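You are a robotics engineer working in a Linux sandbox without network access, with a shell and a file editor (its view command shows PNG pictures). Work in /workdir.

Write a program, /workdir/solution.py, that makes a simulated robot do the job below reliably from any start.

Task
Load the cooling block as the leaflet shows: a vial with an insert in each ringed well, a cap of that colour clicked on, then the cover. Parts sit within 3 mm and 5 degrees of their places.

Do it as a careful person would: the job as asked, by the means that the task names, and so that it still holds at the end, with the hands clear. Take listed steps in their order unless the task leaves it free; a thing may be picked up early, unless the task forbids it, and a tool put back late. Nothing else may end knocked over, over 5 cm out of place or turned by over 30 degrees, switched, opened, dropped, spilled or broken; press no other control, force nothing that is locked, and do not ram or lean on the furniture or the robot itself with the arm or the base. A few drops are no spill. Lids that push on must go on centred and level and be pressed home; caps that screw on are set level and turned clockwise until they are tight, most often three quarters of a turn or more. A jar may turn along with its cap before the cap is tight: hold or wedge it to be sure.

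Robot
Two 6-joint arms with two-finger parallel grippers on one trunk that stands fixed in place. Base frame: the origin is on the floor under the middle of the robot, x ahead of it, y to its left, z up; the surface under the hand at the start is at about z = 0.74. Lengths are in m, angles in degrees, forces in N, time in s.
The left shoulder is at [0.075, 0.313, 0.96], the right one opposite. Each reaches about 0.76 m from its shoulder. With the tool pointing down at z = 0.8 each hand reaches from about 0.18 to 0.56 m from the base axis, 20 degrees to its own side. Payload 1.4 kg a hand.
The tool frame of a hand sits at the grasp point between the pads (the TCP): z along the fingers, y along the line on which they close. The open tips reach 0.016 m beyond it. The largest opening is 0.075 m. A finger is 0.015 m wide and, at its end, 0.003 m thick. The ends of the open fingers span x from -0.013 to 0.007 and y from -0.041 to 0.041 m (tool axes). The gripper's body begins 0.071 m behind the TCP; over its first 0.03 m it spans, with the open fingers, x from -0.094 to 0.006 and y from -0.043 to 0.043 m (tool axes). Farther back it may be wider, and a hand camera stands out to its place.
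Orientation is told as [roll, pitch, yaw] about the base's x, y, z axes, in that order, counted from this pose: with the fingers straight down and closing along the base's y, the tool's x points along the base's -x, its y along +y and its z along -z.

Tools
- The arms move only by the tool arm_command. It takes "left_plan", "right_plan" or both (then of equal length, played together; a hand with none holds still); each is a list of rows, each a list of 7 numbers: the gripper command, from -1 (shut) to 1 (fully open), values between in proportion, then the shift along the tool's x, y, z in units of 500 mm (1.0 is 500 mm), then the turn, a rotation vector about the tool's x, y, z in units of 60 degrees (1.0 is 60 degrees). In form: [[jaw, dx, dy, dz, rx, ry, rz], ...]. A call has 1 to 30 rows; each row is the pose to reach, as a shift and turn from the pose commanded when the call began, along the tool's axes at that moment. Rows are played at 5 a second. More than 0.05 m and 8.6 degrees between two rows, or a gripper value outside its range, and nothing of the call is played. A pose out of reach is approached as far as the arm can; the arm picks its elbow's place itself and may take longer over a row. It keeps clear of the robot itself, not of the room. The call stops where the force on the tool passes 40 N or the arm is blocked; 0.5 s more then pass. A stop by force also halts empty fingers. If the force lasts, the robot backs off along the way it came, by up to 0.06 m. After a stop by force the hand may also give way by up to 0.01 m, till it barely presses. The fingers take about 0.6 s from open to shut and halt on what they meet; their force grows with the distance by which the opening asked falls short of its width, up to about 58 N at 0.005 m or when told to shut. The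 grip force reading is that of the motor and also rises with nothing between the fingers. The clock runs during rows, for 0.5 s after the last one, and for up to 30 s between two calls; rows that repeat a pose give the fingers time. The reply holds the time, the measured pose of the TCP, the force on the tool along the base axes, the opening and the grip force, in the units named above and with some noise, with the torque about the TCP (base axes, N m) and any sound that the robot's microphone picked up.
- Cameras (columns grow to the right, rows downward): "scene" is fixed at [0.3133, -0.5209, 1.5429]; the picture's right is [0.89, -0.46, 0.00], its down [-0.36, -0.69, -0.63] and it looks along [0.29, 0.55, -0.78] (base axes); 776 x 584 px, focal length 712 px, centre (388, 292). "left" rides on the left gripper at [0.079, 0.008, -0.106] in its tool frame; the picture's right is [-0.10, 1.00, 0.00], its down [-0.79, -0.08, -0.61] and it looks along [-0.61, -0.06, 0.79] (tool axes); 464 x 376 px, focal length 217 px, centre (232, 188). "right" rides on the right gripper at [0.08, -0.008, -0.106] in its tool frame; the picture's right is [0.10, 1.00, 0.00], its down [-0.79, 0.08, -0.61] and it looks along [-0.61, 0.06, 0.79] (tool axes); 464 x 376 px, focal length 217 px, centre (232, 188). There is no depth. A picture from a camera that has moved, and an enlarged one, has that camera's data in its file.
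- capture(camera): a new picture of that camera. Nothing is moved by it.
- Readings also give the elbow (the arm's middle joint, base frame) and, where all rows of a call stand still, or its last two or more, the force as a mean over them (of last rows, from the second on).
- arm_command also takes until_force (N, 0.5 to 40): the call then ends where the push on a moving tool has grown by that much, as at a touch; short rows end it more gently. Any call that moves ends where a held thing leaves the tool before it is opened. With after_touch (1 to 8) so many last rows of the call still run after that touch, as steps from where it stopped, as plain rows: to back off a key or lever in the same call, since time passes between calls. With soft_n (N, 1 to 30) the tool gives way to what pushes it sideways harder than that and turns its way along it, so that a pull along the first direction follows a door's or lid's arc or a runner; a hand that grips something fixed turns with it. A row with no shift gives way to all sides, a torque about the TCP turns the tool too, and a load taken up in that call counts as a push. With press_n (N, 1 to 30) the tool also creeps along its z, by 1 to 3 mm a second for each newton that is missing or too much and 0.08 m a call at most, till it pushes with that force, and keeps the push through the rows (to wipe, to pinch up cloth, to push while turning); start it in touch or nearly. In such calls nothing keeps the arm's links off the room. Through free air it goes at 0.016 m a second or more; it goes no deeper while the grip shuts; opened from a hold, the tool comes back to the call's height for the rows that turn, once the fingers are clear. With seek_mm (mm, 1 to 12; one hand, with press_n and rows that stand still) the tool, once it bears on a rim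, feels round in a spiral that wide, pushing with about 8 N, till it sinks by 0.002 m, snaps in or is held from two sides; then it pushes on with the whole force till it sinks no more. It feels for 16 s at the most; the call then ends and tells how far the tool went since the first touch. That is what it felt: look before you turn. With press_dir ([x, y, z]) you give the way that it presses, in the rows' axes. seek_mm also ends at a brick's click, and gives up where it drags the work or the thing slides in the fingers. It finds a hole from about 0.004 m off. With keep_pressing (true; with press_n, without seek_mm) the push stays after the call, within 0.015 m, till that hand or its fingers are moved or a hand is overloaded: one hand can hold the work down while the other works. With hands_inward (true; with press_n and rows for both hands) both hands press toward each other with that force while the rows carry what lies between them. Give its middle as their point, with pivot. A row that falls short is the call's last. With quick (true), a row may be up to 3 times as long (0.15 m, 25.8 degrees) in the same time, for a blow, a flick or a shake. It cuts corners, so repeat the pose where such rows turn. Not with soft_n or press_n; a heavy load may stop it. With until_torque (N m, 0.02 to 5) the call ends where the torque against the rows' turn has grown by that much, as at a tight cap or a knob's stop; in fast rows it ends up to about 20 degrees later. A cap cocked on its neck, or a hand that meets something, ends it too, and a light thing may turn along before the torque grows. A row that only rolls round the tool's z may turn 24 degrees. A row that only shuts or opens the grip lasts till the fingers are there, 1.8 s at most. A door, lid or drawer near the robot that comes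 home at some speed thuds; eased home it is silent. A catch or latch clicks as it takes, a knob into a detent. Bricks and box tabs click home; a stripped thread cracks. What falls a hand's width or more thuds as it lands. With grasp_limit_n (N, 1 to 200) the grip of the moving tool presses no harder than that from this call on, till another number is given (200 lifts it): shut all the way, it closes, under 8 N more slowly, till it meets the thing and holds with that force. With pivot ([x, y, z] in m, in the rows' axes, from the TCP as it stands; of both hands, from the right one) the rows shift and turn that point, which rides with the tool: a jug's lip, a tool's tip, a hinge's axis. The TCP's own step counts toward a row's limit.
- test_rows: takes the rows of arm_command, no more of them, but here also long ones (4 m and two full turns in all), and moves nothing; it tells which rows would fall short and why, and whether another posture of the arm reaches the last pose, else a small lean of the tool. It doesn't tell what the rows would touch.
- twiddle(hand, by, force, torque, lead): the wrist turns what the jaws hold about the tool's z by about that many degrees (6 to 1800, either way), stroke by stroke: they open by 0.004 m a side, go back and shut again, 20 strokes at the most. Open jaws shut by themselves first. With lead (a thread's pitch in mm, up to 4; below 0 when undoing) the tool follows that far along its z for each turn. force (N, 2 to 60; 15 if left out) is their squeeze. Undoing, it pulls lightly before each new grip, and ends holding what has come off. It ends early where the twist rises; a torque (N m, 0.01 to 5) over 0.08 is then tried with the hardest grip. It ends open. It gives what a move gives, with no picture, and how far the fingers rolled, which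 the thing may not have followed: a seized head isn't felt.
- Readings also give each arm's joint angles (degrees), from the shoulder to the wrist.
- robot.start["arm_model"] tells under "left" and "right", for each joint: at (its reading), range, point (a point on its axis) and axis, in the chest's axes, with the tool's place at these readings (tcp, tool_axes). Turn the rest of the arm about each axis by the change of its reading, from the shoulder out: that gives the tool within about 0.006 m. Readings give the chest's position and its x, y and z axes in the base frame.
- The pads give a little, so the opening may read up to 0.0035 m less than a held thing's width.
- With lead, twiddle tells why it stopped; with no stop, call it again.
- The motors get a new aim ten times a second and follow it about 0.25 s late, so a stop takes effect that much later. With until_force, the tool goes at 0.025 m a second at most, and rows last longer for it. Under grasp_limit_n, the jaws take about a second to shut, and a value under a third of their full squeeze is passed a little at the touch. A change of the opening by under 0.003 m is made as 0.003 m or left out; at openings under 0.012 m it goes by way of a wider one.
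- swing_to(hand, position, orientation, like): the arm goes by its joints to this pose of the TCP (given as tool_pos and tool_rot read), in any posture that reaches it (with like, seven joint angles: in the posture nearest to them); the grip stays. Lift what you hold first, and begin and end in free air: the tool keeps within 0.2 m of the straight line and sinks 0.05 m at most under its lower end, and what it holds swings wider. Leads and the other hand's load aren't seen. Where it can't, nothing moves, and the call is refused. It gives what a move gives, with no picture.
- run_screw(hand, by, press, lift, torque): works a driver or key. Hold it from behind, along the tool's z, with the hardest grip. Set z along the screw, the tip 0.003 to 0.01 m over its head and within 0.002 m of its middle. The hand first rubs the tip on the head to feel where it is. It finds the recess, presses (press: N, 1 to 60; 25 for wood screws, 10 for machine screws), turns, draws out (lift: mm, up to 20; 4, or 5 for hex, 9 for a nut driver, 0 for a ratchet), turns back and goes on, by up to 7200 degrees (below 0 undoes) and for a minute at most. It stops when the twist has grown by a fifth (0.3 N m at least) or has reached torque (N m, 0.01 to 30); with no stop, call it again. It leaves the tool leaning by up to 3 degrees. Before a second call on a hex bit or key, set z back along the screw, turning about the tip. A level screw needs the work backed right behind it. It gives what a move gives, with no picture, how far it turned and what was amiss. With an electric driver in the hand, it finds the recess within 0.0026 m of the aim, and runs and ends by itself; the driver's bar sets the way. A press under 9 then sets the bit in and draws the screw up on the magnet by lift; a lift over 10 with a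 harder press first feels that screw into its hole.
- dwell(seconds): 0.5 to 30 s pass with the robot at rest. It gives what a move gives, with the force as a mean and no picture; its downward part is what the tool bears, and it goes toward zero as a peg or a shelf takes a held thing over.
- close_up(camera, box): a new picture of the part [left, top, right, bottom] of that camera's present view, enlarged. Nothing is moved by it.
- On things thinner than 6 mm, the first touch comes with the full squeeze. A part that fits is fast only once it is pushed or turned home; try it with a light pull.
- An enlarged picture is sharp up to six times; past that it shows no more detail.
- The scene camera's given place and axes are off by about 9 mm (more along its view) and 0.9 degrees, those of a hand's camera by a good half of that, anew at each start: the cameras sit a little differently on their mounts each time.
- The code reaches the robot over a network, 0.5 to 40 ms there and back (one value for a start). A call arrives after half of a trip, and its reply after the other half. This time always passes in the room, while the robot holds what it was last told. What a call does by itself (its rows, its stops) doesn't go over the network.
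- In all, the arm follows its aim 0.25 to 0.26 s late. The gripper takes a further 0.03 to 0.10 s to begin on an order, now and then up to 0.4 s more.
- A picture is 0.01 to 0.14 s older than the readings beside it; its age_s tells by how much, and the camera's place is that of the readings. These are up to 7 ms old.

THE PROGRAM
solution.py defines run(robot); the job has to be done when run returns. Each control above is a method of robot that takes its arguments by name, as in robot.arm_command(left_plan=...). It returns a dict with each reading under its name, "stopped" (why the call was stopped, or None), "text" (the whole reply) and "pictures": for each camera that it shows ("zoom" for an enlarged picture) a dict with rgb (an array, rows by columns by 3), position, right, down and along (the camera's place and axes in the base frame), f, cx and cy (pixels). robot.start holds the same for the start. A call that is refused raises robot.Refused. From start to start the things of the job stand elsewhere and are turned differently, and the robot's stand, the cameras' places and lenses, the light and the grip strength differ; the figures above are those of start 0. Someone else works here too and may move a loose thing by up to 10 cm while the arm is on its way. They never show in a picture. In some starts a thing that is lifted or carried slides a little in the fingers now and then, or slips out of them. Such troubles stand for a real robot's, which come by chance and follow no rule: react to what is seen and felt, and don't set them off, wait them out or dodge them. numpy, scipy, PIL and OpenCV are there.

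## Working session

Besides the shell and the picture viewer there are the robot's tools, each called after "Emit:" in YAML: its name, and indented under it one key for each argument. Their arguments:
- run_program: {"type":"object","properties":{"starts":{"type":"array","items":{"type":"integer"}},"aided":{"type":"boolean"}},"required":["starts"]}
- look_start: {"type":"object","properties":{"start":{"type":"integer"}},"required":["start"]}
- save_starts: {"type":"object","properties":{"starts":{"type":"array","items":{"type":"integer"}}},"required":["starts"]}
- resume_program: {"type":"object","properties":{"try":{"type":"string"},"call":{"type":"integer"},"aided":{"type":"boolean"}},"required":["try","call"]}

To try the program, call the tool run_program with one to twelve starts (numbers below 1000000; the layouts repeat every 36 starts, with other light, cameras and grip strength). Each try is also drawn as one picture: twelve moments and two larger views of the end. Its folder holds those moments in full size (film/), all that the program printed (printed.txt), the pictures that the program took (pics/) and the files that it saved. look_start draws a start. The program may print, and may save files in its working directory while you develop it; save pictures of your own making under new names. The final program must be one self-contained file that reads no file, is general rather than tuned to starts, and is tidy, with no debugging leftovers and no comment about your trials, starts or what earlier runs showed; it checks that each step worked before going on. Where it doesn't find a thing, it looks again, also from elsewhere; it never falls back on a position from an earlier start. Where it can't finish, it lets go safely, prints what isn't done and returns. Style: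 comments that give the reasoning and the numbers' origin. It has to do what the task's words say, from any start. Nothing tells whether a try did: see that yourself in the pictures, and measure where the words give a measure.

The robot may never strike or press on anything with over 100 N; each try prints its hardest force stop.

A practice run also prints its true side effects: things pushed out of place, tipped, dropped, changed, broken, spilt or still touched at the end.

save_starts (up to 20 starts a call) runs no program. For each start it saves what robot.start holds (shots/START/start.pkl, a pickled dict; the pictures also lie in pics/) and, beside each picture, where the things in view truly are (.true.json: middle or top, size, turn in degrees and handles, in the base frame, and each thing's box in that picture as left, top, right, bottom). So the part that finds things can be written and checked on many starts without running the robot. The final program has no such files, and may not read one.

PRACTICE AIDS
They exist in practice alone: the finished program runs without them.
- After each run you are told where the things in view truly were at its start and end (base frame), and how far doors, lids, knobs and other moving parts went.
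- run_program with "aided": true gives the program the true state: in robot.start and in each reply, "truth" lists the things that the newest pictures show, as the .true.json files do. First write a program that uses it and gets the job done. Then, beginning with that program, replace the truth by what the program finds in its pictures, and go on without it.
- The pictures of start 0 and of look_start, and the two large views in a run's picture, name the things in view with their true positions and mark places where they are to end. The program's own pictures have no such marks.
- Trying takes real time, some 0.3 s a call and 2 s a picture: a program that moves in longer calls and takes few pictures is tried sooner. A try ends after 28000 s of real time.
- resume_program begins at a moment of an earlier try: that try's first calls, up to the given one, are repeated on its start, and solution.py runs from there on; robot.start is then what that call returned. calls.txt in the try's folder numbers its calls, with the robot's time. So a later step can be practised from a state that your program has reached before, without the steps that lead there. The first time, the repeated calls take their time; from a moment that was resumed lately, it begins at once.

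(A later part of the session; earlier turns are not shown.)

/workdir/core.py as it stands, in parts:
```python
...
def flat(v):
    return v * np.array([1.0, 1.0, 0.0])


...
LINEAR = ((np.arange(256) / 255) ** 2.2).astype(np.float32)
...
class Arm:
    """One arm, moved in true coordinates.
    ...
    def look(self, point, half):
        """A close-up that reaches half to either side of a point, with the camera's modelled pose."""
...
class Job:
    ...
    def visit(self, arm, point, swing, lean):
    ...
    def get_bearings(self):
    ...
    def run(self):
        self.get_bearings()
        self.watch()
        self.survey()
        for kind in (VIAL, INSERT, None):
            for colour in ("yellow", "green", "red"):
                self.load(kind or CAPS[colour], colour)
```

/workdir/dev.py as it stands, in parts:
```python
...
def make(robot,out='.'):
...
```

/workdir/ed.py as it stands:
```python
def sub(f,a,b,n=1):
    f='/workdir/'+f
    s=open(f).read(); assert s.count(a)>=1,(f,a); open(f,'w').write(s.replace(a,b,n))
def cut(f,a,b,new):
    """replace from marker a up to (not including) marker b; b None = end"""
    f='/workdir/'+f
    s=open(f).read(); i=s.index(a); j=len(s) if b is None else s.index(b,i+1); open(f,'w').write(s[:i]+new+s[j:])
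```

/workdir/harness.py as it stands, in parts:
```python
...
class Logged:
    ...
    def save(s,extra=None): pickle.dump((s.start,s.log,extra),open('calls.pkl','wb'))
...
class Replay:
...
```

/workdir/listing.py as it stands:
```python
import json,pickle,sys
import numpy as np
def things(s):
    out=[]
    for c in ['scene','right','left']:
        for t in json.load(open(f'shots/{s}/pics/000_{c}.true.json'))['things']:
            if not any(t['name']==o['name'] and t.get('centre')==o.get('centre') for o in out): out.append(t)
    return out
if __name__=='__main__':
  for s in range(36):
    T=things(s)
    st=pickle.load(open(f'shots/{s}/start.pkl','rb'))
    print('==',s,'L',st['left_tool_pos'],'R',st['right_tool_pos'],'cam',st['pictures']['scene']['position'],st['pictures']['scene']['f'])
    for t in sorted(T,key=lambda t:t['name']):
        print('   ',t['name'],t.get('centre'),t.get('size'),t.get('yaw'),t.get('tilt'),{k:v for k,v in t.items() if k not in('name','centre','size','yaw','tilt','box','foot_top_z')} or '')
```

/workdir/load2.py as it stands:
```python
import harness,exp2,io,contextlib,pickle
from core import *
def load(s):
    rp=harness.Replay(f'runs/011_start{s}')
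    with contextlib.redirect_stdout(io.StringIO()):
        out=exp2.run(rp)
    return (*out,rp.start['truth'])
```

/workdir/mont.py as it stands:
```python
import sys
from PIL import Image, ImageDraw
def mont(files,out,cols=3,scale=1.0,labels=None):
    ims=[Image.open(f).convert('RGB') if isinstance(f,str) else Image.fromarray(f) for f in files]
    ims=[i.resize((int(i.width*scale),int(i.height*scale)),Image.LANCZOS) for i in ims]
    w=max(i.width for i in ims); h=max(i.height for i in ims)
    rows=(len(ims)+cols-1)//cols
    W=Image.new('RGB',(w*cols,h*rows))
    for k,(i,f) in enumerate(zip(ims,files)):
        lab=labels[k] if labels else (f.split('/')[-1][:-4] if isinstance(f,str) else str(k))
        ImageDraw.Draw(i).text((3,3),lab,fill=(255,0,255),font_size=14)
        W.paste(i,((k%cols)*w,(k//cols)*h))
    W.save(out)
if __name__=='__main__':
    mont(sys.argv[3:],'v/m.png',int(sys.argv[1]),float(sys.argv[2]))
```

Emit:
run_program:
  starts: [8]

```text
start 8: the program ran to its end; ended at 381 s after 379 calls; force stops 0; side effects: none; picture: runs/018_start8/film.png
truly, at the start (base frame, m): amber vial middle [0.523, 0.247, 0.77], turned -81.0 degrees; vial insert middle [0.48, 0.241, 0.768], turned -81.0 degrees; amber vial middle [0.53, 0.203, 0.77], turned -81.0 degrees; vial insert middle [0.487, 0.196, 0.768], turned -81.0 degrees; amber vial middle [0.537, 0.159, 0.77], turned -81.0 degrees; vial insert middle [0.494, 0.152, 0.768], turned -81.0 degrees; clear block cover middle [0.5, -0.166, 0.782], turned -95.0 degrees; red snap cap middle [0.454, 0.145, 0.752], turned -81.0 degrees; yellow snap cap middle [0.44, 0.234, 0.752], turned -81.0 degrees; green snap cap middle [0.447, 0.19, 0.752], turned -81.0 degrees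; vial cooling block middle [0.49, -0.01, 0.753], turned -90.0 degrees; cover board middle [0.474, -0.212, 0.744], turned -97.0 degrees; vial board middle [0.495, 0.197, 0.752], turned -81.0 degrees
truly, at the end (base frame, m): amber vial middle [0.46, 0.04, 0.77], turned -103.0 degrees; amber vial middle [0.46, -0.04, 0.77], turned -110.0 degrees; vial insert middle [0.46, -0.04, 0.771], turned -107.0 degrees; amber vial middle [0.5, 0.0, 0.77], turned -94.0 degrees; vial insert middle [0.5, 0.0, 0.771], turned -96.0 degrees; clear block cover middle [0.5, -0.166, 0.782], turned -95.0 degrees; red snap cap middle [0.46, 0.04, 0.79], turned -90.0 degrees; yellow snap cap middle [0.5, 0.0, 0.79], turned -105.0 degrees; green snap cap middle [0.46, -0.04, 0.79], turned -109.0 degrees; vial cooling block middle [0.49, -0.01, 0.753], turned -90.0 degrees; vial board middle [0.495, 0.197, 0.752], turned -81.0 degrees; cover board middle [0.474, -0.212, 0.744], turned -97.0 degrees; vial set leaflet middle [0.76, -0.004, 0.873], turned -96.0 degrees; yellow duster middle [0.608, 0.396, 0.757], its own corners [[0.501, 0.466, 0.741], [0.505, 0.363, 0.741], [0.697, 0.387, 0.741], [0.648, 0.505, 0.741]], 33% lying open
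```

```bash
cd /workdir && grep -v -e '] held' runs/018_start8/log.txt | cut -c1-150 | head -170
```

```text
[15] fingers left 0.977 [ -1.89   0.36  -2.18   0.     0.   -11.37]
[34] fingers right 0.968 [ 1.85 -1.68  5.77  0.    0.    0.56]
[54] survey [('vial', True, [0.529, 0.211, 0.77]), ('vial', True, [0.537, 0.167, 0.77]), ('vial', True, [0.521, 0.255, 0.77]), ('insert', True, [0.478
[54] == vial yellow az -15.7 lean 25.0 0.0247
[56] board 0.821 [112] [-0.23 -1.27 -0.58 -0.13 -1.05 -1.39]
[56] pick look 0.925 [107] [ 0.45 -0.08 -0.04]
[58] board 0.788 [113] [ 0.11 -0.24 -0.4  -1.1  -0.31 -1.62]
[58] pick look 0.936 [110] [-0.03  0.1  -0.03]
[59] at grasp True [ 0.8  -0.05 -0.47  1.2  -0.32 -0.28]
[60] grip 0.0138 16.1
[66] error [-1.03  0.66  8.85] tilt [ 0.42 -1.03  0.  ] [-0.3  0.8  0.3]
[69] error [-1.93 -0.8   3.14] tilt [ 0.34 -0.47  0.  ] [-0.5  1.2 -0.5]
[72] error [-1.02  0.41  1.67] tilt [ 0.12  0.16 -0.  ] [-2.1  1.   0.4]
[75] error [-0.16 -0.3  -6.21] tilt [-0.85  0.83  0.  ] [ 0.2 -0.3 -0.3]
[75] pecks vial 1 3
[76] down [ -0.37  -0.45 -17.85] [-0.3  1.3  0.7]
[80] placed [0.86 0.97] [101  92] [  0.26   0.44 -17.99] [ 0.08 -0.27  0.  ]
[80] == vial green az -11.0 lean 25.0 0.0247
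[83] board 0.883 [163] [-0.19  1.98 -0.46 -1.09  0.65 -0.01]
[83] pick look 0.907 [107] [ 0.2  -0.16 -0.12]
[85] board 0.856 [167] [-0.36  0.22 -0.5   0.43  0.77  0.89]
[85] pick look 0.944 [108] [ 0.22 -0.11 -0.19]
[87] at grasp True [-0.15 -0.59 -0.14  3.15  0.72 -0.91]
[88] grip 0.0138 16.3
[94] error [-1.62 -0.09  7.38] tilt [-0.34 -0.21  0.  ] [ 0.9 -0.6  0. ]
[97] error [-0.62  1.08  1.59] tilt [ 0.68 -0.66  0.  ] [-1.6  1.1  0.3]
[100] error [-0.15 -0.44 -5.19] tilt [-0.29  0.98  0.  ] [-0.1 -0.6  0.7]
[100] pecks vial 1 2
[101] down [ -0.63  -0.9  -16.3 ] [1.1 1.1 1.7]
[105] placed [0.96 0.64] [101 134] [  0.13   0.41 -17.93] [-0.1  -0.17  0.  ]
[105] == vial red az -5.5 lean 25.0 0.0247
[108] board 0.873 [158] [ 0.16 -1.35 -0.89 -5.22  0.63 -6.9 ]
[108] pick look 0.879 [107] [-0.    0.62 -0.07]
[110] board 0.807 [161] [-0.6  -1.77  0.01 -1.4   0.21 -4.88]
[110] pick look 0.946 [111] [-0.07  0.1  -0.03]
[114] at grasp True [ 0.45 -0.94 -0.45 -1.29 -3.9  -4.23]
[115] grip 0.0136 15.8
[121] error [-0.52 -0.63  6.34] tilt [ 0.4  -0.89  0.  ] [ 0.4 -0.9  0.6]
[124] error [-0.98  0.08  2.01] tilt [ 0.37 -0.48  0.  ] [-0.9  0.8  0.4]
[127] error [-0.33 -0.14 -5.64] tilt [-0.36  0.05  0.  ] [0.2 0.5 0.4]
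[127] pecks vial 1 2
[128] down [ -0.64  -0.65 -17.63] [-0.1  1.2  0.2]
[132] placed [0.83 0.66] [109 129] [ -0.42   0.6  -18.01] [ 0.33  0.3  -0.  ]
[132] == insert yellow az -18.4 lean 25.0 0.0179
[135] board 0.849 [139] [ 0.82  2.03  0.13  1.94 -2.25 13.31]
[135] pick look 0.989 [94] [-0.96  0.29 -0.01]
[137] board 0.871 [140] [-0.1   0.18 -0.66 -0.34 -0.38 -0.32]
[137] pick look 0.928 [97] [-0.08  0.2   0.05]
[138] at grasp True [-0.24 -0.68 -0.91 -2.65  0.88  4.99]
[139] grip 0.0064 43.6
[145] vial [0.93 0.94] [ 96 106] [ 0.15  0.44  0.01  2.16 -2.2   0.  ]
[145] error [ 0.81 -2.88  5.92] tilt [-0.26  0.45  0.  ] [-0.3 -1.6  0.2]
[148] error [-2.09  0.78  0.15] tilt [ 0.65  0.26 -0.  ] [-0.4  0.6 -1.1]
[151] error [-1.59 -0.74  3.55] tilt [-0.14  0.02  0.  ] [ 1.5  0.2 -0.6]
[154] error [ 2.75 -0.51  3.93] tilt [-0.31 -0.01  0.  ] [ 5.7 -4.6  0.3]
[157] error [0.32 2.39 1.19] tilt [ 0.31 -0.39  0.  ] [ 2.5 -1.1  0.1]
[160] error [-0.81 -0.67  2.25] tilt [ 0.32  0.1  -0.  ] [-2.1  1.1 -0.9]
[163] error [-1.65 -0.95 -4.75] tilt [-0.24 -0.47  0.  ] [-0.2 -0.8  0.3]
[163] pecks insert 1 6
[164] down [ -0.13   0.56 -27.43] [-0.4 -0.1  0.7]
[168] == insert green az -12.8 lean 25.0 0.0179
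[170] board 0.865 [193] [ 0.09  0.58 -0.55 -0.15 -1.8  -1.24]
[170] pick look 0.989 [93] [-0.64 -0.04 -0.02]
[172] board 0.838 [197] [-0.32  0.29 -0.14  1.79 -0.52 -0.85]
[172] pick look 0.909 [99] [-0.04 -0.15  0.02]
[173] at grasp True [ 0.92 -0.16 -0.18 -0.78  0.18  0.06]
[174] grip 0.0064 42.7
[180] vial [0.9  0.73] [ 96 112] [ 0.14  0.32  0.06 -4.81 -4.23  0.  ]
[180] error [-0.38 -1.19  6.21] tilt [ 0.11  0.08 -0.  ] [1.  0.3 0.4]
[183] error [-0.78 -0.23  2.9 ] tilt [ 0.08 -0.11  0.  ] [ 0.8 -0.2  0.6]
[186] error [ 0.06  1.15 -6.5 ] tilt [ 0.18  0.17 -0.  ] [ 0.  -1.   0.7]
[186] pecks insert 1 2
[187] down [ -0.14   0.07 -26.97] [0.  0.4 0.4]
[191] == insert red az -7.1 lean 25.0 0.0179
[193] board 0.837 [208] [ 0.52 -1.54 -0.92  5.57 -0.74  2.41]
[193] pick look 0.989 [93] [-0.62  1.06  0.05]
[195] board 0.74 [208] [-0.53 -1.86 -0.55  2.16  0.48 -0.84]
[195] pick look 0.929 [99] [-0.11  0.16  0.11]
[199] at grasp True [-0.22 -0.04 -0.21 -2.8   2.36  3.99]
[200] grip 0.0064 45.2
[206] vial [0.86 0.69] [ 95 121] [-0.18  0.36  0.1  -2.78 -6.5   0.  ]
[206] error [1.64 0.37 6.32] tilt [ 0.19 -0.28  0.  ] [ 0.1 -0.6  1.5]
[209] error [-0.24  0.23  1.05] tilt [ 0.36  0.23 -0.  ] [-4.9  2.7  0.7]
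[212] error [ 0.59 -0.41 -5.53] tilt [-0.    0.19  0.  ] [0.3 0.1 0.4]
[212] pecks insert 1 2
[213] down [  0.91  -0.11 -27.13] [ 0.3  0.3 -0.3]
[217] == yellow cap yellow az -9.3 lean 20.0 0.0256
[219] board 0.753 [259] [-0.03  1.92 -0.27  5.36 -1.85 -1.8 ]
[219] pick look 0.747 [79] [ 0.68  1.06 -0.2 ]
[221] board 0.798 [193] [ 0.95 -0.49 -1.3   2.61 -4.72  3.09]
[221] pick look 0.797 [79] [0.16 0.27 0.13]
[223] at grasp True [0.94 0.58 0.43 6.78 0.06 0.32]
[224] grip 0.0147 16.7
[230] vial [0.78 0.91] [ 98 106] [-0.33  0.1  -0.02  2.94 -6.19  0.  ]
[230] error [0.64 0.23 7.03] tilt [ 0.64  0.5  -0.  ] [0.5 1.  0.6]
[233] error [-1.17  0.04 -0.12] tilt [-0.15 -0.04  0.  ] [ 0.   0.2 -0.3]
[236] error [-1.76  0.8   2.44] tilt [ 0.1   0.01 -0.  ] [-3.6  0.8  0.2]
[239] error [ 1.07 -0.94  5.06] tilt [-0.03  0.07  0.  ] [-1.6  0.8  1.1]
[242] error [-0.11  0.46  2.35] tilt [ 0.25 -0.22  0.  ] [ 1.8 -1.5 -0.2]
[245] error [-0.03 -0.4  -3.99] tilt [-0.07 -0.33  0.  ] [-0.3 -0.6  0.1]
[245] pecks yellow cap 1 5
[246] push 4 [] None [-1.   0.8  2.2]
[248]    at [-0.97  0.51 -6.24] [ 0.35 -0.33  0.  ]
[249] push 8 [] None [-0.9  1.4  5.5]
[251]    at [-0.66  0.21 -6.68] [ 0.27 -0.24  0.  ]
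[252] push 12 [] None [ 0.2 -0.5 10.3]
[254]    at [-0.32  0.01 -6.88] [ 0.15 -0.24  0.  ]
[255] push 16 [] None [-0.7 -1.  14.8]
[257]    at [-0.61  0.17 -6.99] [ 0.27 -0.04  0.  ]
[258] push 20 ['heard: snap'] None [-2.  -0.3 15.9]
[260]    at [-0.37  0.21 -8.04] [-0.13 -1.55  0.  ]
[261] push 25 [] None [ 2.4 -0.9 18.7]
[263]    at [ -0.59   0.6  -16.08] [ 1.1   1.94 -0.  ]
[267] no registration left
[268] placed [0.17 0.09] [105 105] [  1.58   0.87 -15.38] [ 0.95  2.04 -0.  ]
[268] == green cap green az -15.2 lean 25.0 0.0256
[271] board 0.766 [265] [-0.76  1.51 -0.07  5.36 -0.94 -2.43]
[271] pick look 0.81 [79] [ 0.92  0.03 -0.11]
[273] board 0.707 [191] [  0.8   -0.82  -1.19  -5.74  -0.3  -15.65]
[273] pick look 0.823 [79] [ 0.18 -0.64  0.06]
[280] at grasp False [-1.66 -0.36 -0.81  1.16  5.03 -1.36]
[281] grip 0.015 17.5
[287] vial [0.78 0.76] [101 112] [-0.05 -0.14  0.17  2.29 -3.99  0.  ]
[287] error [-1.93  1.29  8.19] tilt [ 1.46 -0.1   0.  ] [ 0.2 -0.7  0.7]
[290] error [-2.5  -1.48  3.68] tilt [ 0.16  0.02 -0.  ] [-0.4 -0.6  0.5]
[293] error [-1.59 -1.52  3.35] tilt [-0.24  0.19  0.  ] [-1.3  0.   0.1]
[296] error [-0.1  -0.76  1.74] tilt [ 0.33  0.36 -0.  ] [ 1.3 -0.2 -0.1]
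[299] error [-1.12  1.11 -6.15] tilt [-0.32 -0.26  0.  ] [0.4 1.5 0.3]
[299] pecks green cap 1 4
[300] push 4 [] None [ 1.5 -0.8  3.6]
[302]    at [-0.99  1.1  -6.77] [-0.27  0.1   0.  ]
[303] push 8 [] None [-1.3  0.5  7.3]
[305]    at [-1.04  1.17 -6.86] [-0.42 -0.03  0.  ]
[306] push 12 [] None [ 0.7 -0.5 11.4]
[308]    at [-0.82  1.03 -7.11] [-0.83  0.08  0.  ]
[309] push 16 [] None [ 0.5 -1.  11.9]
[311]    at [-0.89  1.3  -7.16] [-1.04 -0.33  0.  ]
[312] push 20 ['heard: snap'] None [ 1.7 -0.8 14.2]
[314]    at [ -3.59   3.41 -14.22] [ 1.63  2.94 -0.  ]
[315] push 25 [] None [ 0.  -1.  17.7]
[317]    at [ -4.6    3.54 -13.93] [ 1.56  1.73 -0.  ]
[321] no registration left
[322] placed [0.19 0.07] [105 105] [ -4.06   3.19 -13.04] [ 2.17  0.96 -0.  ]
[322] == red cap red az -20.6 lean 20.0 0.0256
[325] board 0.893 [169] [-1.29  0.7   0.89  3.07 -0.85 14.84]
[325] pick look 0.709 [79] [ 0.44 -0.09 -0.24]
[327] board 0.744 [133] [ 1.22 -2.48 -1.77  0.91 -1.04 -2.63]
[327] pick look 0.81 [79] [-0.03 -0.06 -0.07]
[328] at grasp True [ 0.43 -0.18  0.38 -5.65  0.14  4.27]
[329] grip 0.015 16.6
[335] vial [0.69 0.66] [ 98 125] [ 0.22  0.2  -0.05 12.15 17.86  0.  ]
[335] error [-2.73  1.69  8.83] tilt [ 0.5   0.48 -0.  ] [0.1 0.1 0.2]
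[338] error [-2.    0.61  0.5 ] tilt [-0.07  0.33  0.  ] [ 0.2 -0.3  0.2]
[341] error [-0.65  1.64  1.63] tilt [ 0.44 -0.25  0.  ] [-0.9  1.   0.1]
[344] error [-0.96  0.15  1.8 ] tilt [-0.18 -0.31  0.  ] [-1.3  0.4  0.6]
[347] error [ 1.15 -1.44  0.1 ] tilt [-0.63 -0.28  0.  ] [ 2.9 -1.1  2. ]
[350] error [ 1.49 -1.1   1.96] tilt [ 0.14 -0.08  0.  ] [-1.3  0.4  0. ]
[353] error [-0.49 -0.56  2.26] tilt [-0.18  0.19  0.  ] [ 1.8 -1.7 -0.7]
[356] error [-0.73  0.1  -4.74] tilt [-0.17 -0.44  0.  ] [ 0.4 -0.2  0.9]
[356] pecks red cap 2 7
[357] push 4 [] None [-1.8  1.7  4. ]
[359]    at [-1.34  0.46 -6.55] [-0.46 -0.28  0.  ]
[360] push 8 [] None [ 1.1 -0.7  6. ]
[362]    at [-1.75  0.73 -6.66] [-0.32 -0.32  0.  ]
[363] push 12 [] None [-0.8 -0.4 10.4]
[365]    at [-1.76  0.85 -6.85] [-0.21 -0.2   0.  ]
[366] push 16 [] None [-0.7  0.4 11.1]
[368]    at [-1.96  1.04 -6.89] [-0.43 -0.99  0.  ]
[369] push 20 ['heard: snap'] None [ 1.5 -0.6 13.1]
[371]    at [ -2.83   1.15 -14.09] [-0.83 -1.07  0.  ]
```

```bash
cd /workdir
cat exp2.py | sed -n 1,80p | grep -n -i cover; python - <<'E'
from load2 import *
from mont import mont
ims=[];labs=[]
for s in (37,49,71,47):
    views,B,L,R,truth=load(s)
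    cv=[v for v in views if v[0]=='cover']
    print(s,len(cv),[ (t['name'],t.get('centre'),t.get('size'),t.get('yaw'),t.get('tilt')) for t in truth if 'cover' in t['name']] if isinstance(truth,list) else type(truth))
    for v in cv[:3]: ims.append(v[2].rgb); labs.append(str(s))
mont(ims,'v/m.png',3,1.0,labs)
E
```

```text
47:    p=np.array(T['clear block cover']['centre']) if 'clear block cover' in T else b+[0,-.2,0]
49:        if go(R,p+off,az,lean): shot(R,'cover',p,.12)Traceback (most recent call last):
  File "<stdin>", line 5, in <module>
  File "/workdir/load2.py", line 6, in load
    out=exp2.run(rp)
  File "/workdir/exp2.py", line 17, in run
    R.swing(pose(leaning(0,0),[0.36,-0.33,0.98]))
    ~~~~~~~^^^^^^^^^^^^^^^^^^^^^^^^^^^^^^^^^^^^^^
  File "/workdir/core.py", line 718, in swing
    return self.rest()
           ~~~~~~~~~^^
  File "/workdir/core.py", line 735, in rest
    return self.note(self.robot.dwell(seconds=0.5))
                     ~~~~~~~~~~~~~~~~^^^^^^^^^^^^^
  File "/workdir/harness.py", line 37, in call
    if s.n>=len(s.log) or s.log[s.n][0]!=name: raise EOFError(f'replay diverged at {s.n}: {name}')
                                               ^^^^^^^^^^^^^^^^^^^^^^^^^^^^^^^^^^^^^^^^^^^^^^^^^^^
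EOFError: replay diverged at 1: dwell
```

```bash
cd /workdir && cat > load2.py <<'E'
import harness,exp2,io,contextlib,pickle,core
from core import *
def load(s):
    rp=harness.Replay(f'runs/011_start{s}')
    old=core.Arm.rest; core.Arm.rest=lambda self:None
    with contextlib.redirect_stdout(io.StringIO()):
        out=exp2.run(rp)
    core.Arm.rest=old
    return (*out,rp.start['truth'])
E
sed -n 44,52p exp2.py; python - <<'E'
from load2 import *
from mont import mont
ims=[];labs=[]
for s in (37,49,71,47):
    views,B,L,R,truth=load(s)
    cv=[v for v in views if v[0]=='cover']
    print(s,len(cv),[ {k:v for k,v in t.items() if k not in('box',)} for t in truth if 'cover' in t['name']][:2] if isinstance(truth,list) else type(truth))
    for v in cv[:3]: ims.append(v[2].rgb); labs.append(str(s))
mont(ims,'v/m.png',3,1.0,labs)
E
```

```text
        if k==2:
            for w in (.075,.04,.016,.075):
                R.set_jaws(w); R.rest(); shot(R,'fingers',apply(R.tool,np.array([0,0,.008])),.05)
    p=np.array(T['clear block cover']['centre']) if 'clear block cover' in T else b+[0,-.2,0]
    for off,az,lean in [((-.05,0,.16),0,0),((-.03,0,.12),30,15),((-.03,0,.12),-30,15)]:
        if go(R,p+off,az,lean): shot(R,'cover',p,.12)
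    return views,B,L,RTraceback (most recent call last):
  File "<stdin>", line 5, in <module>
  File "/workdir/load2.py", line 7, in load
    out=exp2.run(rp)
  File "/workdir/exp2.py", line 29, in run
    reg(L,1)
    ~~~^^^^^
  File "/workdir/exp2.py", line 24, in reg
    v=shot(a,'find',b,.16); r=find_block(v,b,.16)
  File "/workdir/exp2.py", line 8, in shot
    v=a.look(np.array(P),half); views.append((name,a.side,v,a.width)); return v
  File "/workdir/core.py", line 642, in look
    picture = self.robot.close_up(camera=self.side, box=box)["pictures"]["zoom"]
              ~~~~~~~~~~~~~~~~~~~^^^^^^^^^^^^^^^^^^^^^^^^^^^
  File "/workdir/harness.py", line 37, in call
    if s.n>=len(s.log) or s.log[s.n][0]!=name: raise EOFError(f'replay diverged at {s.n}: {name}')
                                               ^^^^^^^^^^^^^^^^^^^^^^^^^^^^^^^^^^^^^^^^^^^^^^^^^^^
EOFError: replay diverged at 2: close_up
```

```bash
cd /workdir && cat > exp6.py <<'E'
"""record cover views"""
import pickle, numpy as np
from core import *
import harness,dev
def run(robot):
    r=harness.Logged(robot); job,f=dev.make(r)
    job.get_bearings(); arm=job.right; views=[]
    mid=flat(job.bench.block[:3,3])+[0,-0.2,0.78]
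    for off,sw,lean in (((-0.04,0,0.2),0,0),((-0.04,0.07,0.18),-25,5),((-0.04,-0.07,0.18),25,5)):
        if job.visit(arm,mid+off,sw,lean): views.append(arm.look(mid,0.19))
    T={t['name']:t for t in robot.start['truth']}
    if 'clear block cover' in T:
        p=np.array(T['clear block cover']['centre']); p[:2]+=job.bench.block[:2,3]-T['vial cooling block']['centre'][:2]
        for sw in (0,45):
            if job.visit(arm,p+[0,0,0.07],sw,25): views.append(arm.look(p,0.11))
    for v in views: v.light=None
    pickle.dump((views,job.bench.block,T),open('exp.pkl','wb')); r.save()
E
cat > solution.py <<'E'
import sys; sys.path.insert(0,'/workdir')
from exp6 import run
E
python - <<'E'
from listing import things
for s in range(36):
    T={t['name']:t for t in things(s)}
    c=T.get('clear block cover'); b=T['vial cooling block']; k=T.get('cover board')
    print(s,b['centre'][:2],c and (c['centre'],c.get('yaw'),c.get('tilt'),c.get('size')), k and (k['centre'][:2],k['yaw']))
print(c,k)
E
```

```text
0 [0.54, -0.06] ([0.538, -0.215, 0.781], 4.0, 4, [0.136, 0.094, 0.071]) ([0.482, -0.275], -95.0)
1 [0.49, -0.01] ([0.496, -0.23, 0.783], -166.0, 0, [0.136, 0.094, 0.071]) ([0.498, -0.191], -84.0)
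2 [0.49, -0.06] ([0.5, -0.263, 0.783], -175.0, 0, [0.136, 0.094, 0.071]) ([0.48, -0.252], -89.0)
3 [0.49, -0.11] ([0.518, -0.344, 0.781], 125.0, 5, [0.136, 0.094, 0.071]) ([0.442, -0.326], -67.0)
4 [0.49, -0.06] ([0.544, -0.281, 0.783], 160.0, 0, [0.136, 0.094, 0.071]) ([0.506, -0.244], -92.0)
5 [0.49, -0.01] ([0.486, -0.254, 0.783], 114.0, 6, [0.136, 0.094, 0.071]) ([0.479, -0.184], -98.0)
6 [0.54, 0.04] ([0.523, -0.183, 0.783], -110.0, 0, [0.136, 0.094, 0.071]) ([0.505, -0.165], -66.0)
7 [0.54, -0.06] ([0.487, -0.236, 0.783], 173.0, 0, [0.136, 0.094, 0.071]) ([0.533, -0.247], -104.0)
8 [0.49, -0.01] ([0.5, -0.166, 0.782], -95.0, 5, [0.136, 0.094, 0.071]) ([0.474, -0.212], -97.0)
9 [0.54, -0.01] ([0.524, -0.207, 0.783], 84.0, 0, [0.136, 0.094, 0.071]) ([0.562, -0.194], -88.0)
10 [0.54, -0.06] ([0.481, -0.244, 0.783], -170.0, 6, [0.136, 0.094, 0.071]) ([0.543, -0.238], -98.0)
11 [0.49, -0.11] ([0.527, -0.278, 0.782], -107.0, 5, [0.136, 0.094, 0.071]) ([0.479, -0.316], -82.0)
12 [0.49, -0.06] ([0.462, -0.309, 0.782], -142.0, 5, [0.136, 0.094, 0.071]) ([0.519, -0.264], -96.0)
13 [0.49, -0.11] ([0.456, -0.289, 0.783], -116.0, 0, [0.136, 0.094, 0.071]) ([0.462, -0.322], -86.0)
14 [0.49, -0.06] ([0.456, -0.318, 0.783], 34.0, 6, [0.136, 0.094, 0.071]) ([0.49, -0.267], -95.0)
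15 [0.49, -0.06] ([0.49, -0.362, 0.781], 97.0, 5, [0.136, 0.094, 0.071]) ([0.484, -0.28], -114.0)
16 [0.54, -0.06] ([0.522, -0.257, 0.783], -33.0, 0, [0.136, 0.094, 0.071]) ([0.489, -0.266], -71.0)
17 [0.49, 0.04] ([0.49, -0.209, 0.783], -76.0, 5, [0.136, 0.094, 0.071]) ([0.465, -0.154], -113.0)
18 [0.54, -0.06] ([0.516, -0.246, 0.783], -170.0, 0, [0.136, 0.094, 0.071]) ([0.553, -0.233], -90.0)
19 [0.54, -0.06] ([0.535, -0.324, 0.781], -87.0, 5, [0.136, 0.094, 0.071]) ([0.482, -0.28], -86.0)
20 [0.54, -0.06] ([0.491, -0.248, 0.783], -103.0, 0, [0.136, 0.094, 0.071]) ([0.497, -0.261], -76.0)
21 [0.49, 0.04] ([0.512, -0.204, 0.783], 142.0, 0, [0.136, 0.094, 0.071]) ([0.482, -0.177], -75.0)
22 [0.49, -0.01] ([0.458, -0.244, 0.782], -103.0, 5, [0.136, 0.094, 0.071]) ([0.498, -0.193], -77.0)
23 [0.49, -0.01] ([0.435, -0.265, 0.782], -114.0, 5, [0.136, 0.094, 0.071]) ([0.469, -0.21], -86.0)
24 [0.54, 0.04] ([0.57, -0.134, 0.783], -170.0, 5, [0.136, 0.094, 0.071]) ([0.531, -0.174], -99.0)
25 [0.49, -0.01] ([0.513, -0.257, 0.782], -12.0, 5, [0.136, 0.094, 0.071]) ([0.498, -0.207], -95.0)
26 [0.54, -0.01] ([0.527, -0.247, 0.783], 50.0, 0, [0.136, 0.094, 0.071]) ([0.539, -0.224], -96.0)
27 [0.49, -0.01] ([0.498, -0.259, 0.781], -18.0, 6, [0.136, 0.094, 0.071]) ([0.504, -0.19], -86.0)
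28 [0.54, 0.04] ([0.565, -0.213, 0.783], -48.0, 6, [0.136, 0.094, 0.071]) ([0.543, -0.16], -98.0)
29 [0.54, 0.09] ([0.546, -0.075, 0.78], 13.0, 5, [0.136, 0.094, 0.071]) ([0.547, -0.129], -85.0)
30 [0.54, 0.09] ([0.574, -0.154, 0.783], -20.0, 0, [0.136, 0.094, 0.071]) ([0.556, -0.107], -75.0)
31 [0.49, -0.01] ([0.472, -0.271, 0.782], 5.0, 5, [0.136, 0.094, 0.071]) ([0.497, -0.204], -97.0)
32 [0.49, -0.01] ([0.501, -0.263, 0.782], 73.0, 5, [0.136, 0.094, 0.071]) ([0.48, -0.228], -101.0)
33 [0.54, -0.01] ([0.504, -0.281, 0.781], -98.0, 4, [0.136, 0.094, 0.071]) ([0.55, -0.217], -90.0)
34 [0.49, -0.06] ([0.503, -0.251, 0.783], 104.0, 0, [0.136, 0.094, 0.071]) ([0.474, -0.277], -103.0)
35 [0.49, -0.01] ([0.482, -0.28, 0.783], 82.0, 6, [0.136, 0.094, 0.071]) ([0.481, -0.229], -120.0)
{'name': 'clear block cover', 'centre': [0.482, -0.28, 0.783], 'size': [0.136, 0.094, 0.071], 'yaw': 82.0, 'tilt': 6, 'foot_top_z': [0.74, 0.827], 'box': [469, 299, 576, 406]} {'name': 'cover board', 'centre': [0.481, -0.229, 0.744], 'size': [0.156, 0.114, 0.008], 'yaw': -120.0, 'tilt': 0, 'foot_top_z': [0.74, 0.748], 'box': [446, 283, 544, 392]}
```

Emit:
run_program:
  starts: [65,60,39,66]
  aided: true

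```text
start 65: the program ran to its end; ended at 30 s after 51 calls; force stops 0; side effects: none; picture: runs/019_start65/film.png
truly, at the start (base frame, m): amber vial middle [0.569, 0.318, 0.77], turned -91.0 degrees; vial insert middle [0.525, 0.319, 0.768], turned -91.0 degrees; amber vial middle [0.568, 0.273, 0.77], turned -91.0 degrees; vial insert middle [0.524, 0.274, 0.768], turned -91.0 degrees; amber vial middle [0.568, 0.228, 0.77], turned -91.0 degrees; vial insert middle [0.524, 0.229, 0.768], turned -91.0 degrees; clear block cover middle [0.546, -0.075, 0.78], turned 13.0 degrees; red snap cap middle [0.484, 0.229, 0.752], turned -91.0 degrees; yellow snap cap middle [0.485, 0.319, 0.752], turned -91.0 degrees; green snap cap middle [0.482, 0.287, 0.752], turned 108.0 degrees; vial cooling block middle [0.54, 0.09, 0.753], turned -90.0 degrees; vial board middle [0.532, 0.274, 0.752], turned -91.0 degrees; cover board middle [0.547, -0.129, 0.744], turned -85.0 degrees
truly, at the end (base frame, m): amber vial middle [0.569, 0.318, 0.77], turned -91.0 degrees; vial insert middle [0.525, 0.319, 0.768], turned -91.0 degrees; amber vial middle [0.568, 0.273, 0.77], turned -91.0 degrees; vial insert middle [0.524, 0.274, 0.768], turned -91.0 degrees; amber vial middle [0.568, 0.228, 0.77], turned -91.0 degrees; vial insert middle [0.524, 0.229, 0.768], turned -91.0 degrees; clear block cover middle [0.546, -0.075, 0.78], turned 13.0 degrees; red snap cap middle [0.484, 0.229, 0.752], turned -91.0 degrees; yellow snap cap middle [0.485, 0.319, 0.752], turned -91.0 degrees; green snap cap middle [0.482, 0.287, 0.752], turned 108.0 degrees; cover board middle [0.547, -0.129, 0.744], turned -85.0 degrees; vial board middle [0.532, 0.274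, 0.752], turned -91.0 degrees; vial cooling block middle [0.54, 0.09, 0.753], turned -90.0 degrees; vial set leaflet middle [0.79, 0.049, 0.873], turned -104.0 degrees; yellow duster middle [0.658, 0.496, 0.757], its own corners [[0.551, 0.566, 0.741], [0.555, 0.463, 0.741], [0.747, 0.487, 0.741], [0.698, 0.605, 0.741]], 33% lying open

start 60: the program ran to its end; ended at 36 s after 57 calls; force stops 0; side effects: none; picture: runs/019_start60/film.png
truly, at the start (base frame, m): amber vial middle [0.571, 0.268, 0.77], turned -93.0 degrees; vial insert middle [0.527, 0.27, 0.768], turned -93.0 degrees; amber vial middle [0.589, 0.211, 0.77], turned 87.0 degrees; vial insert middle [0.525, 0.225, 0.768], turned -93.0 degrees; amber vial middle [0.567, 0.178, 0.77], turned -93.0 degrees; vial insert middle [0.523, 0.18, 0.768], turned -93.0 degrees; clear block cover middle [0.57, -0.134, 0.783], turned -170.0 degrees; red snap cap middle [0.483, 0.181, 0.752], turned -93.0 degrees; yellow snap cap middle [0.487, 0.271, 0.752], turned -93.0 degrees; green snap cap middle [0.485, 0.226, 0.752], turned -93.0 degrees; vial cooling block middle [0.54, 0.04, 0.753], turned -90.0 degrees; vial board middle [0.533, 0.224, 0.752], turned -93.0 degrees; cover board middle [0.531, -0.174, 0.744], turned -99.0 degrees
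truly, at the end (base frame, m): amber vial middle [0.571, 0.268, 0.77], turned -93.0 degrees; vial insert middle [0.527, 0.27, 0.768], turned -93.0 degrees; amber vial middle [0.589, 0.211, 0.77], turned 87.0 degrees; vial insert middle [0.525, 0.225, 0.768], turned -93.0 degrees; amber vial middle [0.567, 0.178, 0.77], turned -93.0 degrees; vial insert middle [0.523, 0.18, 0.768], turned -93.0 degrees; clear block cover middle [0.57, -0.134, 0.783], turned -170.0 degrees; red snap cap middle [0.483, 0.181, 0.752], turned -93.0 degrees; yellow snap cap middle [0.487, 0.271, 0.752], turned -93.0 degrees; green snap cap middle [0.485, 0.226, 0.752], turned -93.0 degrees; cover board middle [0.531, -0.174, 0.744], turned -99.0 degrees; vial board middle [0.533, 0.224, 0.752], turned -93.0 degrees; vial cooling block middle [0.54, 0.04, 0.753], turned -90.0 degrees; vial set leaflet middle [0.792, 0.07, 0.873], turned -81.0 degrees; yellow duster middle [0.658, 0.446, 0.757], its own corners [[0.551, 0.516, 0.741], [0.555, 0.413, 0.741], [0.747, 0.437, 0.741], [0.698, 0.555, 0.741]], 33% lying open

start 39: the program crashed; ended at 25 s after 40 calls; force stops 0; side effects: none; picture: runs/019_start39/film.png
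truly, at the start (base frame, m): amber vial middle [0.546, 0.15, 0.77], turned 127.0 degrees; vial insert middle [0.482, 0.135, 0.768], turned -90.0 degrees; amber vial middle [0.526, 0.09, 0.77], turned -90.0 degrees; vial insert middle [0.482, 0.09, 0.768], turned -90.0 degrees; amber vial middle [0.547, 0.038, 0.77], turned -101.0 degrees; vial insert middle [0.482, 0.045, 0.768], turned -90.0 degrees; clear block cover middle [0.518, -0.344, 0.781], turned 125.0 degrees; red snap cap middle [0.432, 0.033, 0.752], turned 123.0 degrees; yellow snap cap middle [0.442, 0.135, 0.752], turned -90.0 degrees; green snap cap middle [0.442, 0.09, 0.752], turned -90.0 degrees; vial cooling block middle [0.49, -0.11, 0.753], turned -90.0 degrees; vial board middle [0.49, 0.09, 0.752], turned -90.0 degrees; cover board middle [0.442, -0.326, 0.744], turned -67.0 degrees; yellow duster middle [0.608, 0.296, 0.757], its own corners [[0.501, 0.366, 0.741], [0.505, 0.263, 0.741], [0.697, 0.287, 0.741], [0.648, 0.405, 0.741]], 33% lying open; vial set leaflet middle [0.744, -0.033, 0.873], turned -98.0 degrees
truly, at the end (base frame, m): amber vial middle [0.546, 0.15, 0.77], turned 127.0 degrees; vial insert middle [0.482, 0.135, 0.768], turned -90.0 degrees; amber vial middle [0.526, 0.09, 0.77], turned -90.0 degrees; vial insert middle [0.482, 0.09, 0.768], turned -90.0 degrees; amber vial middle [0.547, 0.038, 0.77], turned -101.0 degrees; vial insert middle [0.482, 0.045, 0.768], turned -90.0 degrees; clear block cover middle [0.518, -0.344, 0.781], turned 125.0 degrees; red snap cap middle [0.432, 0.033, 0.752], turned 123.0 degrees; yellow snap cap middle [0.442, 0.135, 0.752], turned -90.0 degrees; green snap cap middle [0.442, 0.09, 0.752], turned -90.0 degrees; vial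 cooling block middle [0.49, -0.11, 0.753], turned -90.0 degrees; vial board middle [0.49, 0.09, 0.752], turned -90.0 degrees; cover board middle [0.442, -0.326, 0.744], turned -67.0 degrees; yellow duster middle [0.608, 0.296, 0.757], its own corners [[0.501, 0.366, 0.741], [0.505, 0.263, 0.741], [0.697, 0.287, 0.741], [0.648, 0.405, 0.741]], 33% lying open; vial set leaflet middle [0.744, -0.033, 0.873], turned -98.0 degrees
Traceback (most recent call last):
  File "/workdir/exp6.py", line 7, in run
    job.get_bearings(); arm=job.right; views=[]
    ~~~~~~~~~~~~~~~~^^
  File "/workdir/core.py", line 1242, in get_bearings
    self.calibrate(self.right, [((-0.1, -0.1, 0.18), 0, 10), ((-0.08, -0.07, 0.13), 0, 25), ((-0.05, -0.17, 0.14), 25, 10),
    ~~~~~~~~~~~~~~^^^^^^^^^^^^^^^^^^^^^^^^^^^^^^^^^^^^^^^^^^^^^^^^^^^^^^^^^^^^^^^^^^^^^^^^^^^^^^^^^^^^^^^^^^^^^^^^^^^^^^^^^
  File "/workdir/core.py", line 1235, in calibrate
    raise Trouble(f"the {arm.side} hand's true place couldn't be measured")
core.Trouble: the right hand's true place couldn't be measured

start 66: the program ran to its end; ended at 34 s after 57 calls; force stops 0; side effects: none; picture: runs/019_start66/film.png
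truly, at the start (base frame, m): amber vial middle [0.577, 0.333, 0.77], turned -81.0 degrees; vial insert middle [0.534, 0.326, 0.768], turned -81.0 degrees; amber vial middle [0.585, 0.289, 0.77], turned -81.0 degrees; vial insert middle [0.541, 0.282, 0.768], turned -81.0 degrees; amber vial middle [0.592, 0.244, 0.77], turned -81.0 degrees; vial insert middle [0.548, 0.237, 0.768], turned -81.0 degrees; clear block cover middle [0.574, -0.154, 0.783], turned -20.0 degrees; red snap cap middle [0.509, 0.231, 0.752], turned -81.0 degrees; yellow snap cap middle [0.494, 0.319, 0.752], turned -81.0 degrees; green snap cap middle [0.502, 0.275, 0.752], turned -81.0 degrees; vial board middle [0.549, 0.283, 0.752], turned -81.0 degrees; vial cooling block middle [0.54, 0.09, 0.753], turned -90.0 degrees; cover board middle [0.556, -0.107, 0.744], turned -75.0 degrees; yellow duster middle [0.658, 0.496, 0.757], its own corners [[0.551, 0.566, 0.741], [0.555, 0.463, 0.741], [0.747, 0.487, 0.741], [0.698, 0.605, 0.741]], 33% lying open
truly, at the end (base frame, m): amber vial middle [0.577, 0.333, 0.77], turned -81.0 degrees; vial insert middle [0.534, 0.326, 0.768], turned -81.0 degrees; amber vial middle [0.585, 0.289, 0.77], turned -81.0 degrees; vial insert middle [0.541, 0.282, 0.768], turned -81.0 degrees; amber vial middle [0.592, 0.244, 0.77], turned -81.0 degrees; vial insert middle [0.548, 0.237, 0.768], turned -81.0 degrees; clear block cover middle [0.574, -0.154, 0.783], turned -20.0 degrees; red snap cap middle [0.509, 0.231, 0.752], turned -81.0 degrees; yellow snap cap middle [0.494, 0.319, 0.752], turned -81.0 degrees; green snap cap middle [0.502, 0.275, 0.752], turned -81.0 degrees; cover board middle [0.556, -0.107, 0.744], turned -75.0 degrees;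 vial board middle [0.549, 0.283, 0.752], turned -81.0 degrees; vial cooling block middle [0.54, 0.09, 0.753], turned -90.0 degrees; yellow duster middle [0.658, 0.496, 0.757], its own corners [[0.551, 0.566, 0.741], [0.555, 0.463, 0.741], [0.747, 0.487, 0.741], [0.698, 0.605, 0.741]], 33% lying open; vial set leaflet middle [0.771, 0.162, 0.873], turned -88.0 degrees
```

```bash
cd /workdir && cat > load6.py <<'E'
import pickle,glob
from core import *
import core
def load(s):
    views,block,T=pickle.load(open(sorted(glob.glob(f'runs/*_start{s}/exp.pkl'))[-1],'rb'))
    for v in views: v.light=cv2.GaussianBlur(LINEAR[v.rgb],(0,0),0.7)
    return views,block,T
E
python - <<'E'
from load6 import *
from mont import mont
ims=[];labs=[]
for s in (65,60,39,66):
    views,block,T=load(s); print(s,len(views),block[:3,3],T['vial cooling block']['centre'],T.get('clear block cover'))
    for k in (0,1,3): 
        if k<len(views): ims.append(views[k].rgb); labs.append(f'{s}/{k}')
mont(ims,'v/m.png',3,1.0,labs)
E
```

```text
65 3 [0.54703899 0.0859766  0.766     ] [0.54, 0.09, 0.753] {'name': 'clear block cover', 'centre': [0.546, -0.075, 0.78], 'size': [0.136, 0.094, 0.071], 'yaw': 13.0, 'tilt': 5, 'foot_top_z': [0.74, 0.821]}
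60 5 [0.5318271  0.05565943 0.766     ] [0.54, 0.04, 0.753] {'name': 'clear block cover', 'centre': [0.57, -0.134, 0.783], 'size': [0.136, 0.094, 0.071], 'yaw': -170.0, 'tilt': 5, 'foot_top_z': [0.74, 0.826]}Traceback (most recent call last):
  File "<stdin>", line 5, in <module>
  File "/workdir/load6.py", line 5, in load
    views,block,T=pickle.load(open(sorted(glob.glob(f'runs/*_start{s}/exp.pkl'))[-1],'rb'))
                                   ~~~~~~~~~~~~~~~~~~~~~~~~~~~~~~~~~~~~~~~~~~~~~^^^^
IndexError: list index out of range
```

```bash
cd /workdir && cat runs/019_start39/log.txt; tail -22 runs/019_start39/calls.txt | cut -c1-150; python - <<'E'
from load6 import *
from mont import mont
ims=[];labs=[]
for s in (65,60,66):
    views,block,T=load(s)
    for k in (0,1,len(views)-1): 
        if k<len(views): ims.append(views[k].rgb); labs.append(f'{s}/{k}')
mont(ims,'v/m.png',3,1.1,labs)
E
```

```text
[15] fingers left 0.982 [-1.61  4.07  9.4   0.    0.   -2.44]
[33] fingers right 0.941 [-1.03  1.4  -3.67  0.    0.    2.77]
19 11.1 s close_up
20 12.4 s swing_to
21 13.4 s dwell
22 13.5 s close_up
23 14.7 s swing_to
24 15.7 s dwell
25 15.8 s close_up
26 16.9 s swing_to
27 18.0 s dwell
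28 18.0 s close_up
29 18.1 s close_up
30 19.1 s swing_to
31 20.1 s dwell
32 20.2 s close_up
33 20.2 s close_up
34 21.3 s swing_to
35 22.4 s dwell
36 22.4 s close_up
37 22.5 s close_up
38 23.6 s swing_to
39 24.7 s dwell
40 24.7 s close_up
```

View /workdir/v/m.png

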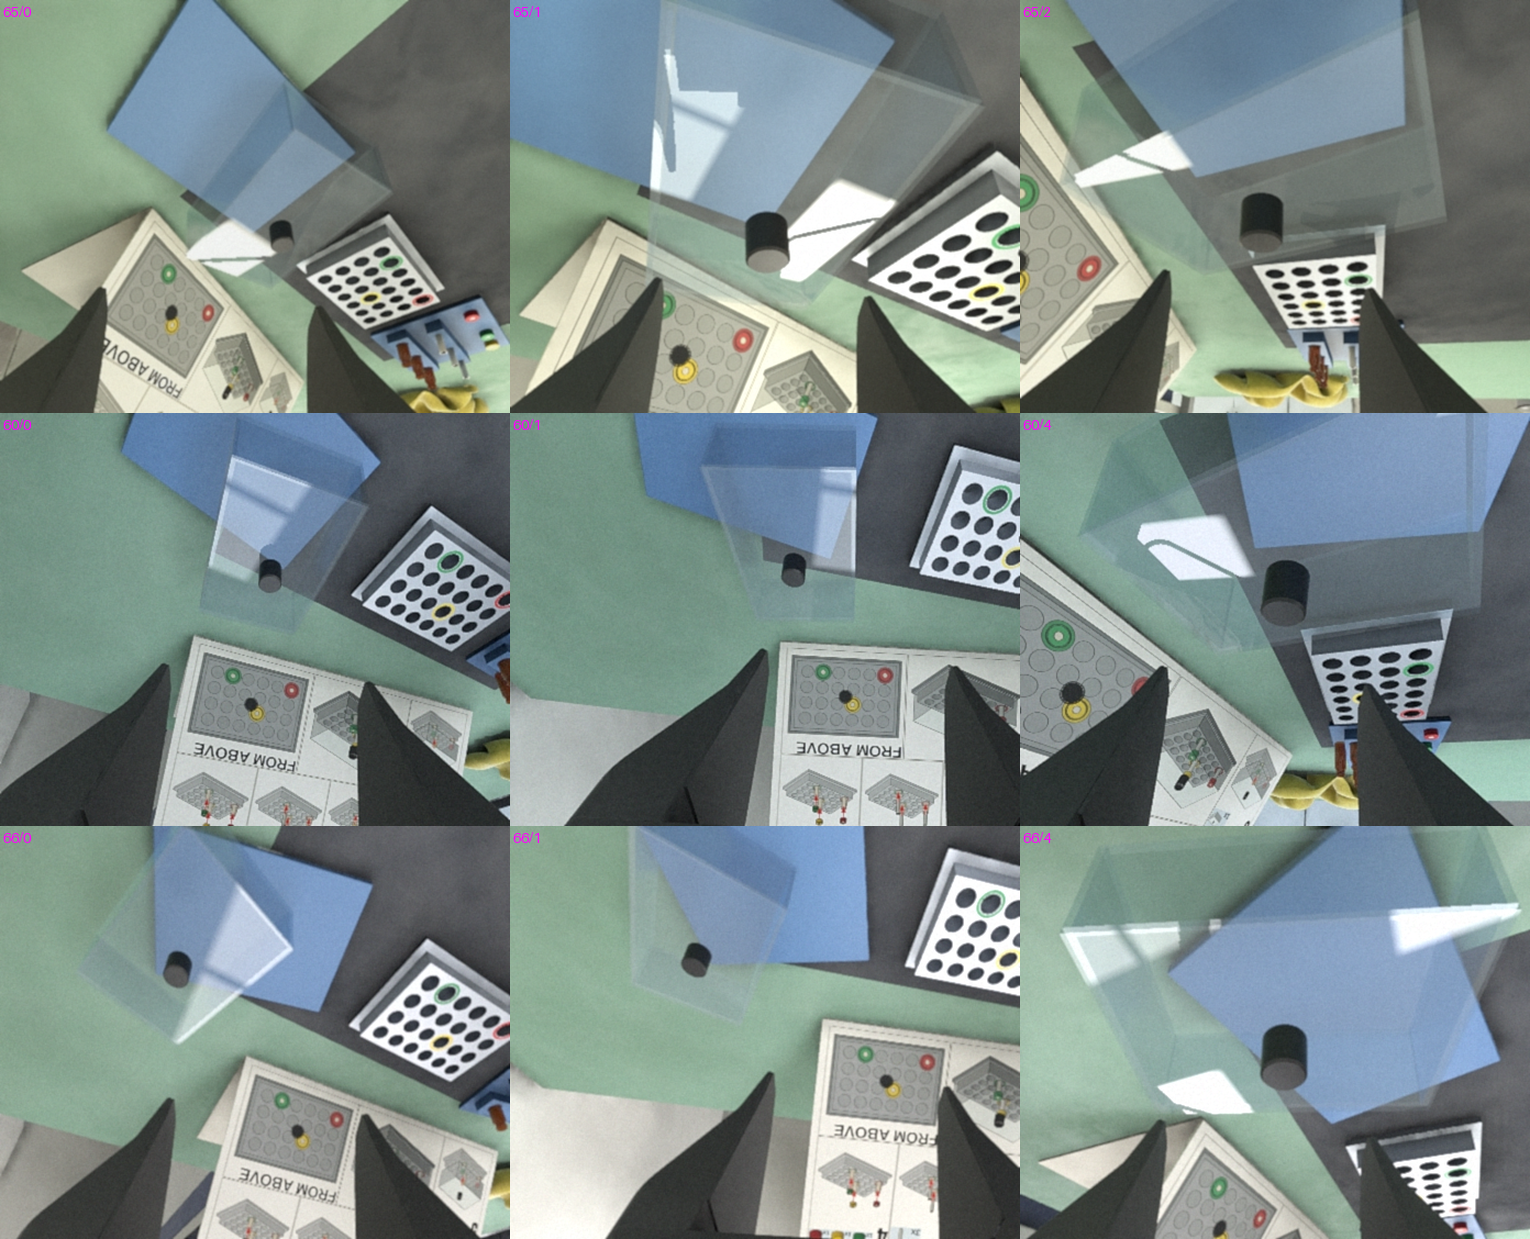

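```bash
cd /workdir && python - <<'E'
import harness
from mont import mont
rp=harness.Replay('runs/019_start39')
mont([rp.index[i] for i in (27,28,31,35,36,39)],'v/m2.png',3,0.9)
E
```

```text
Traceback (most recent call last):
  File "<stdin>", line 3, in <module>
  File "/workdir/harness.py", line 23, in __init__
    s.d=d; s.start,s.log,s.extra=pickle.load(open(d+'/calls.pkl','rb')); s.n=0
                                             ~~~~^^^^^^^^^^^^^^^^^^^^^
FileNotFoundError: [Errno 2] No such file or directory: 'runs/019_start39/calls.pkl'
```

```bash
cd /workdir && python - <<'E'
import glob
from mont import mont
fs=sorted(glob.glob('runs/019_start39/pics/*zoom.png')); print(len(fs))
mont(fs[-8:],'v/m.png',4,0.8)
E
```

```text
18
```

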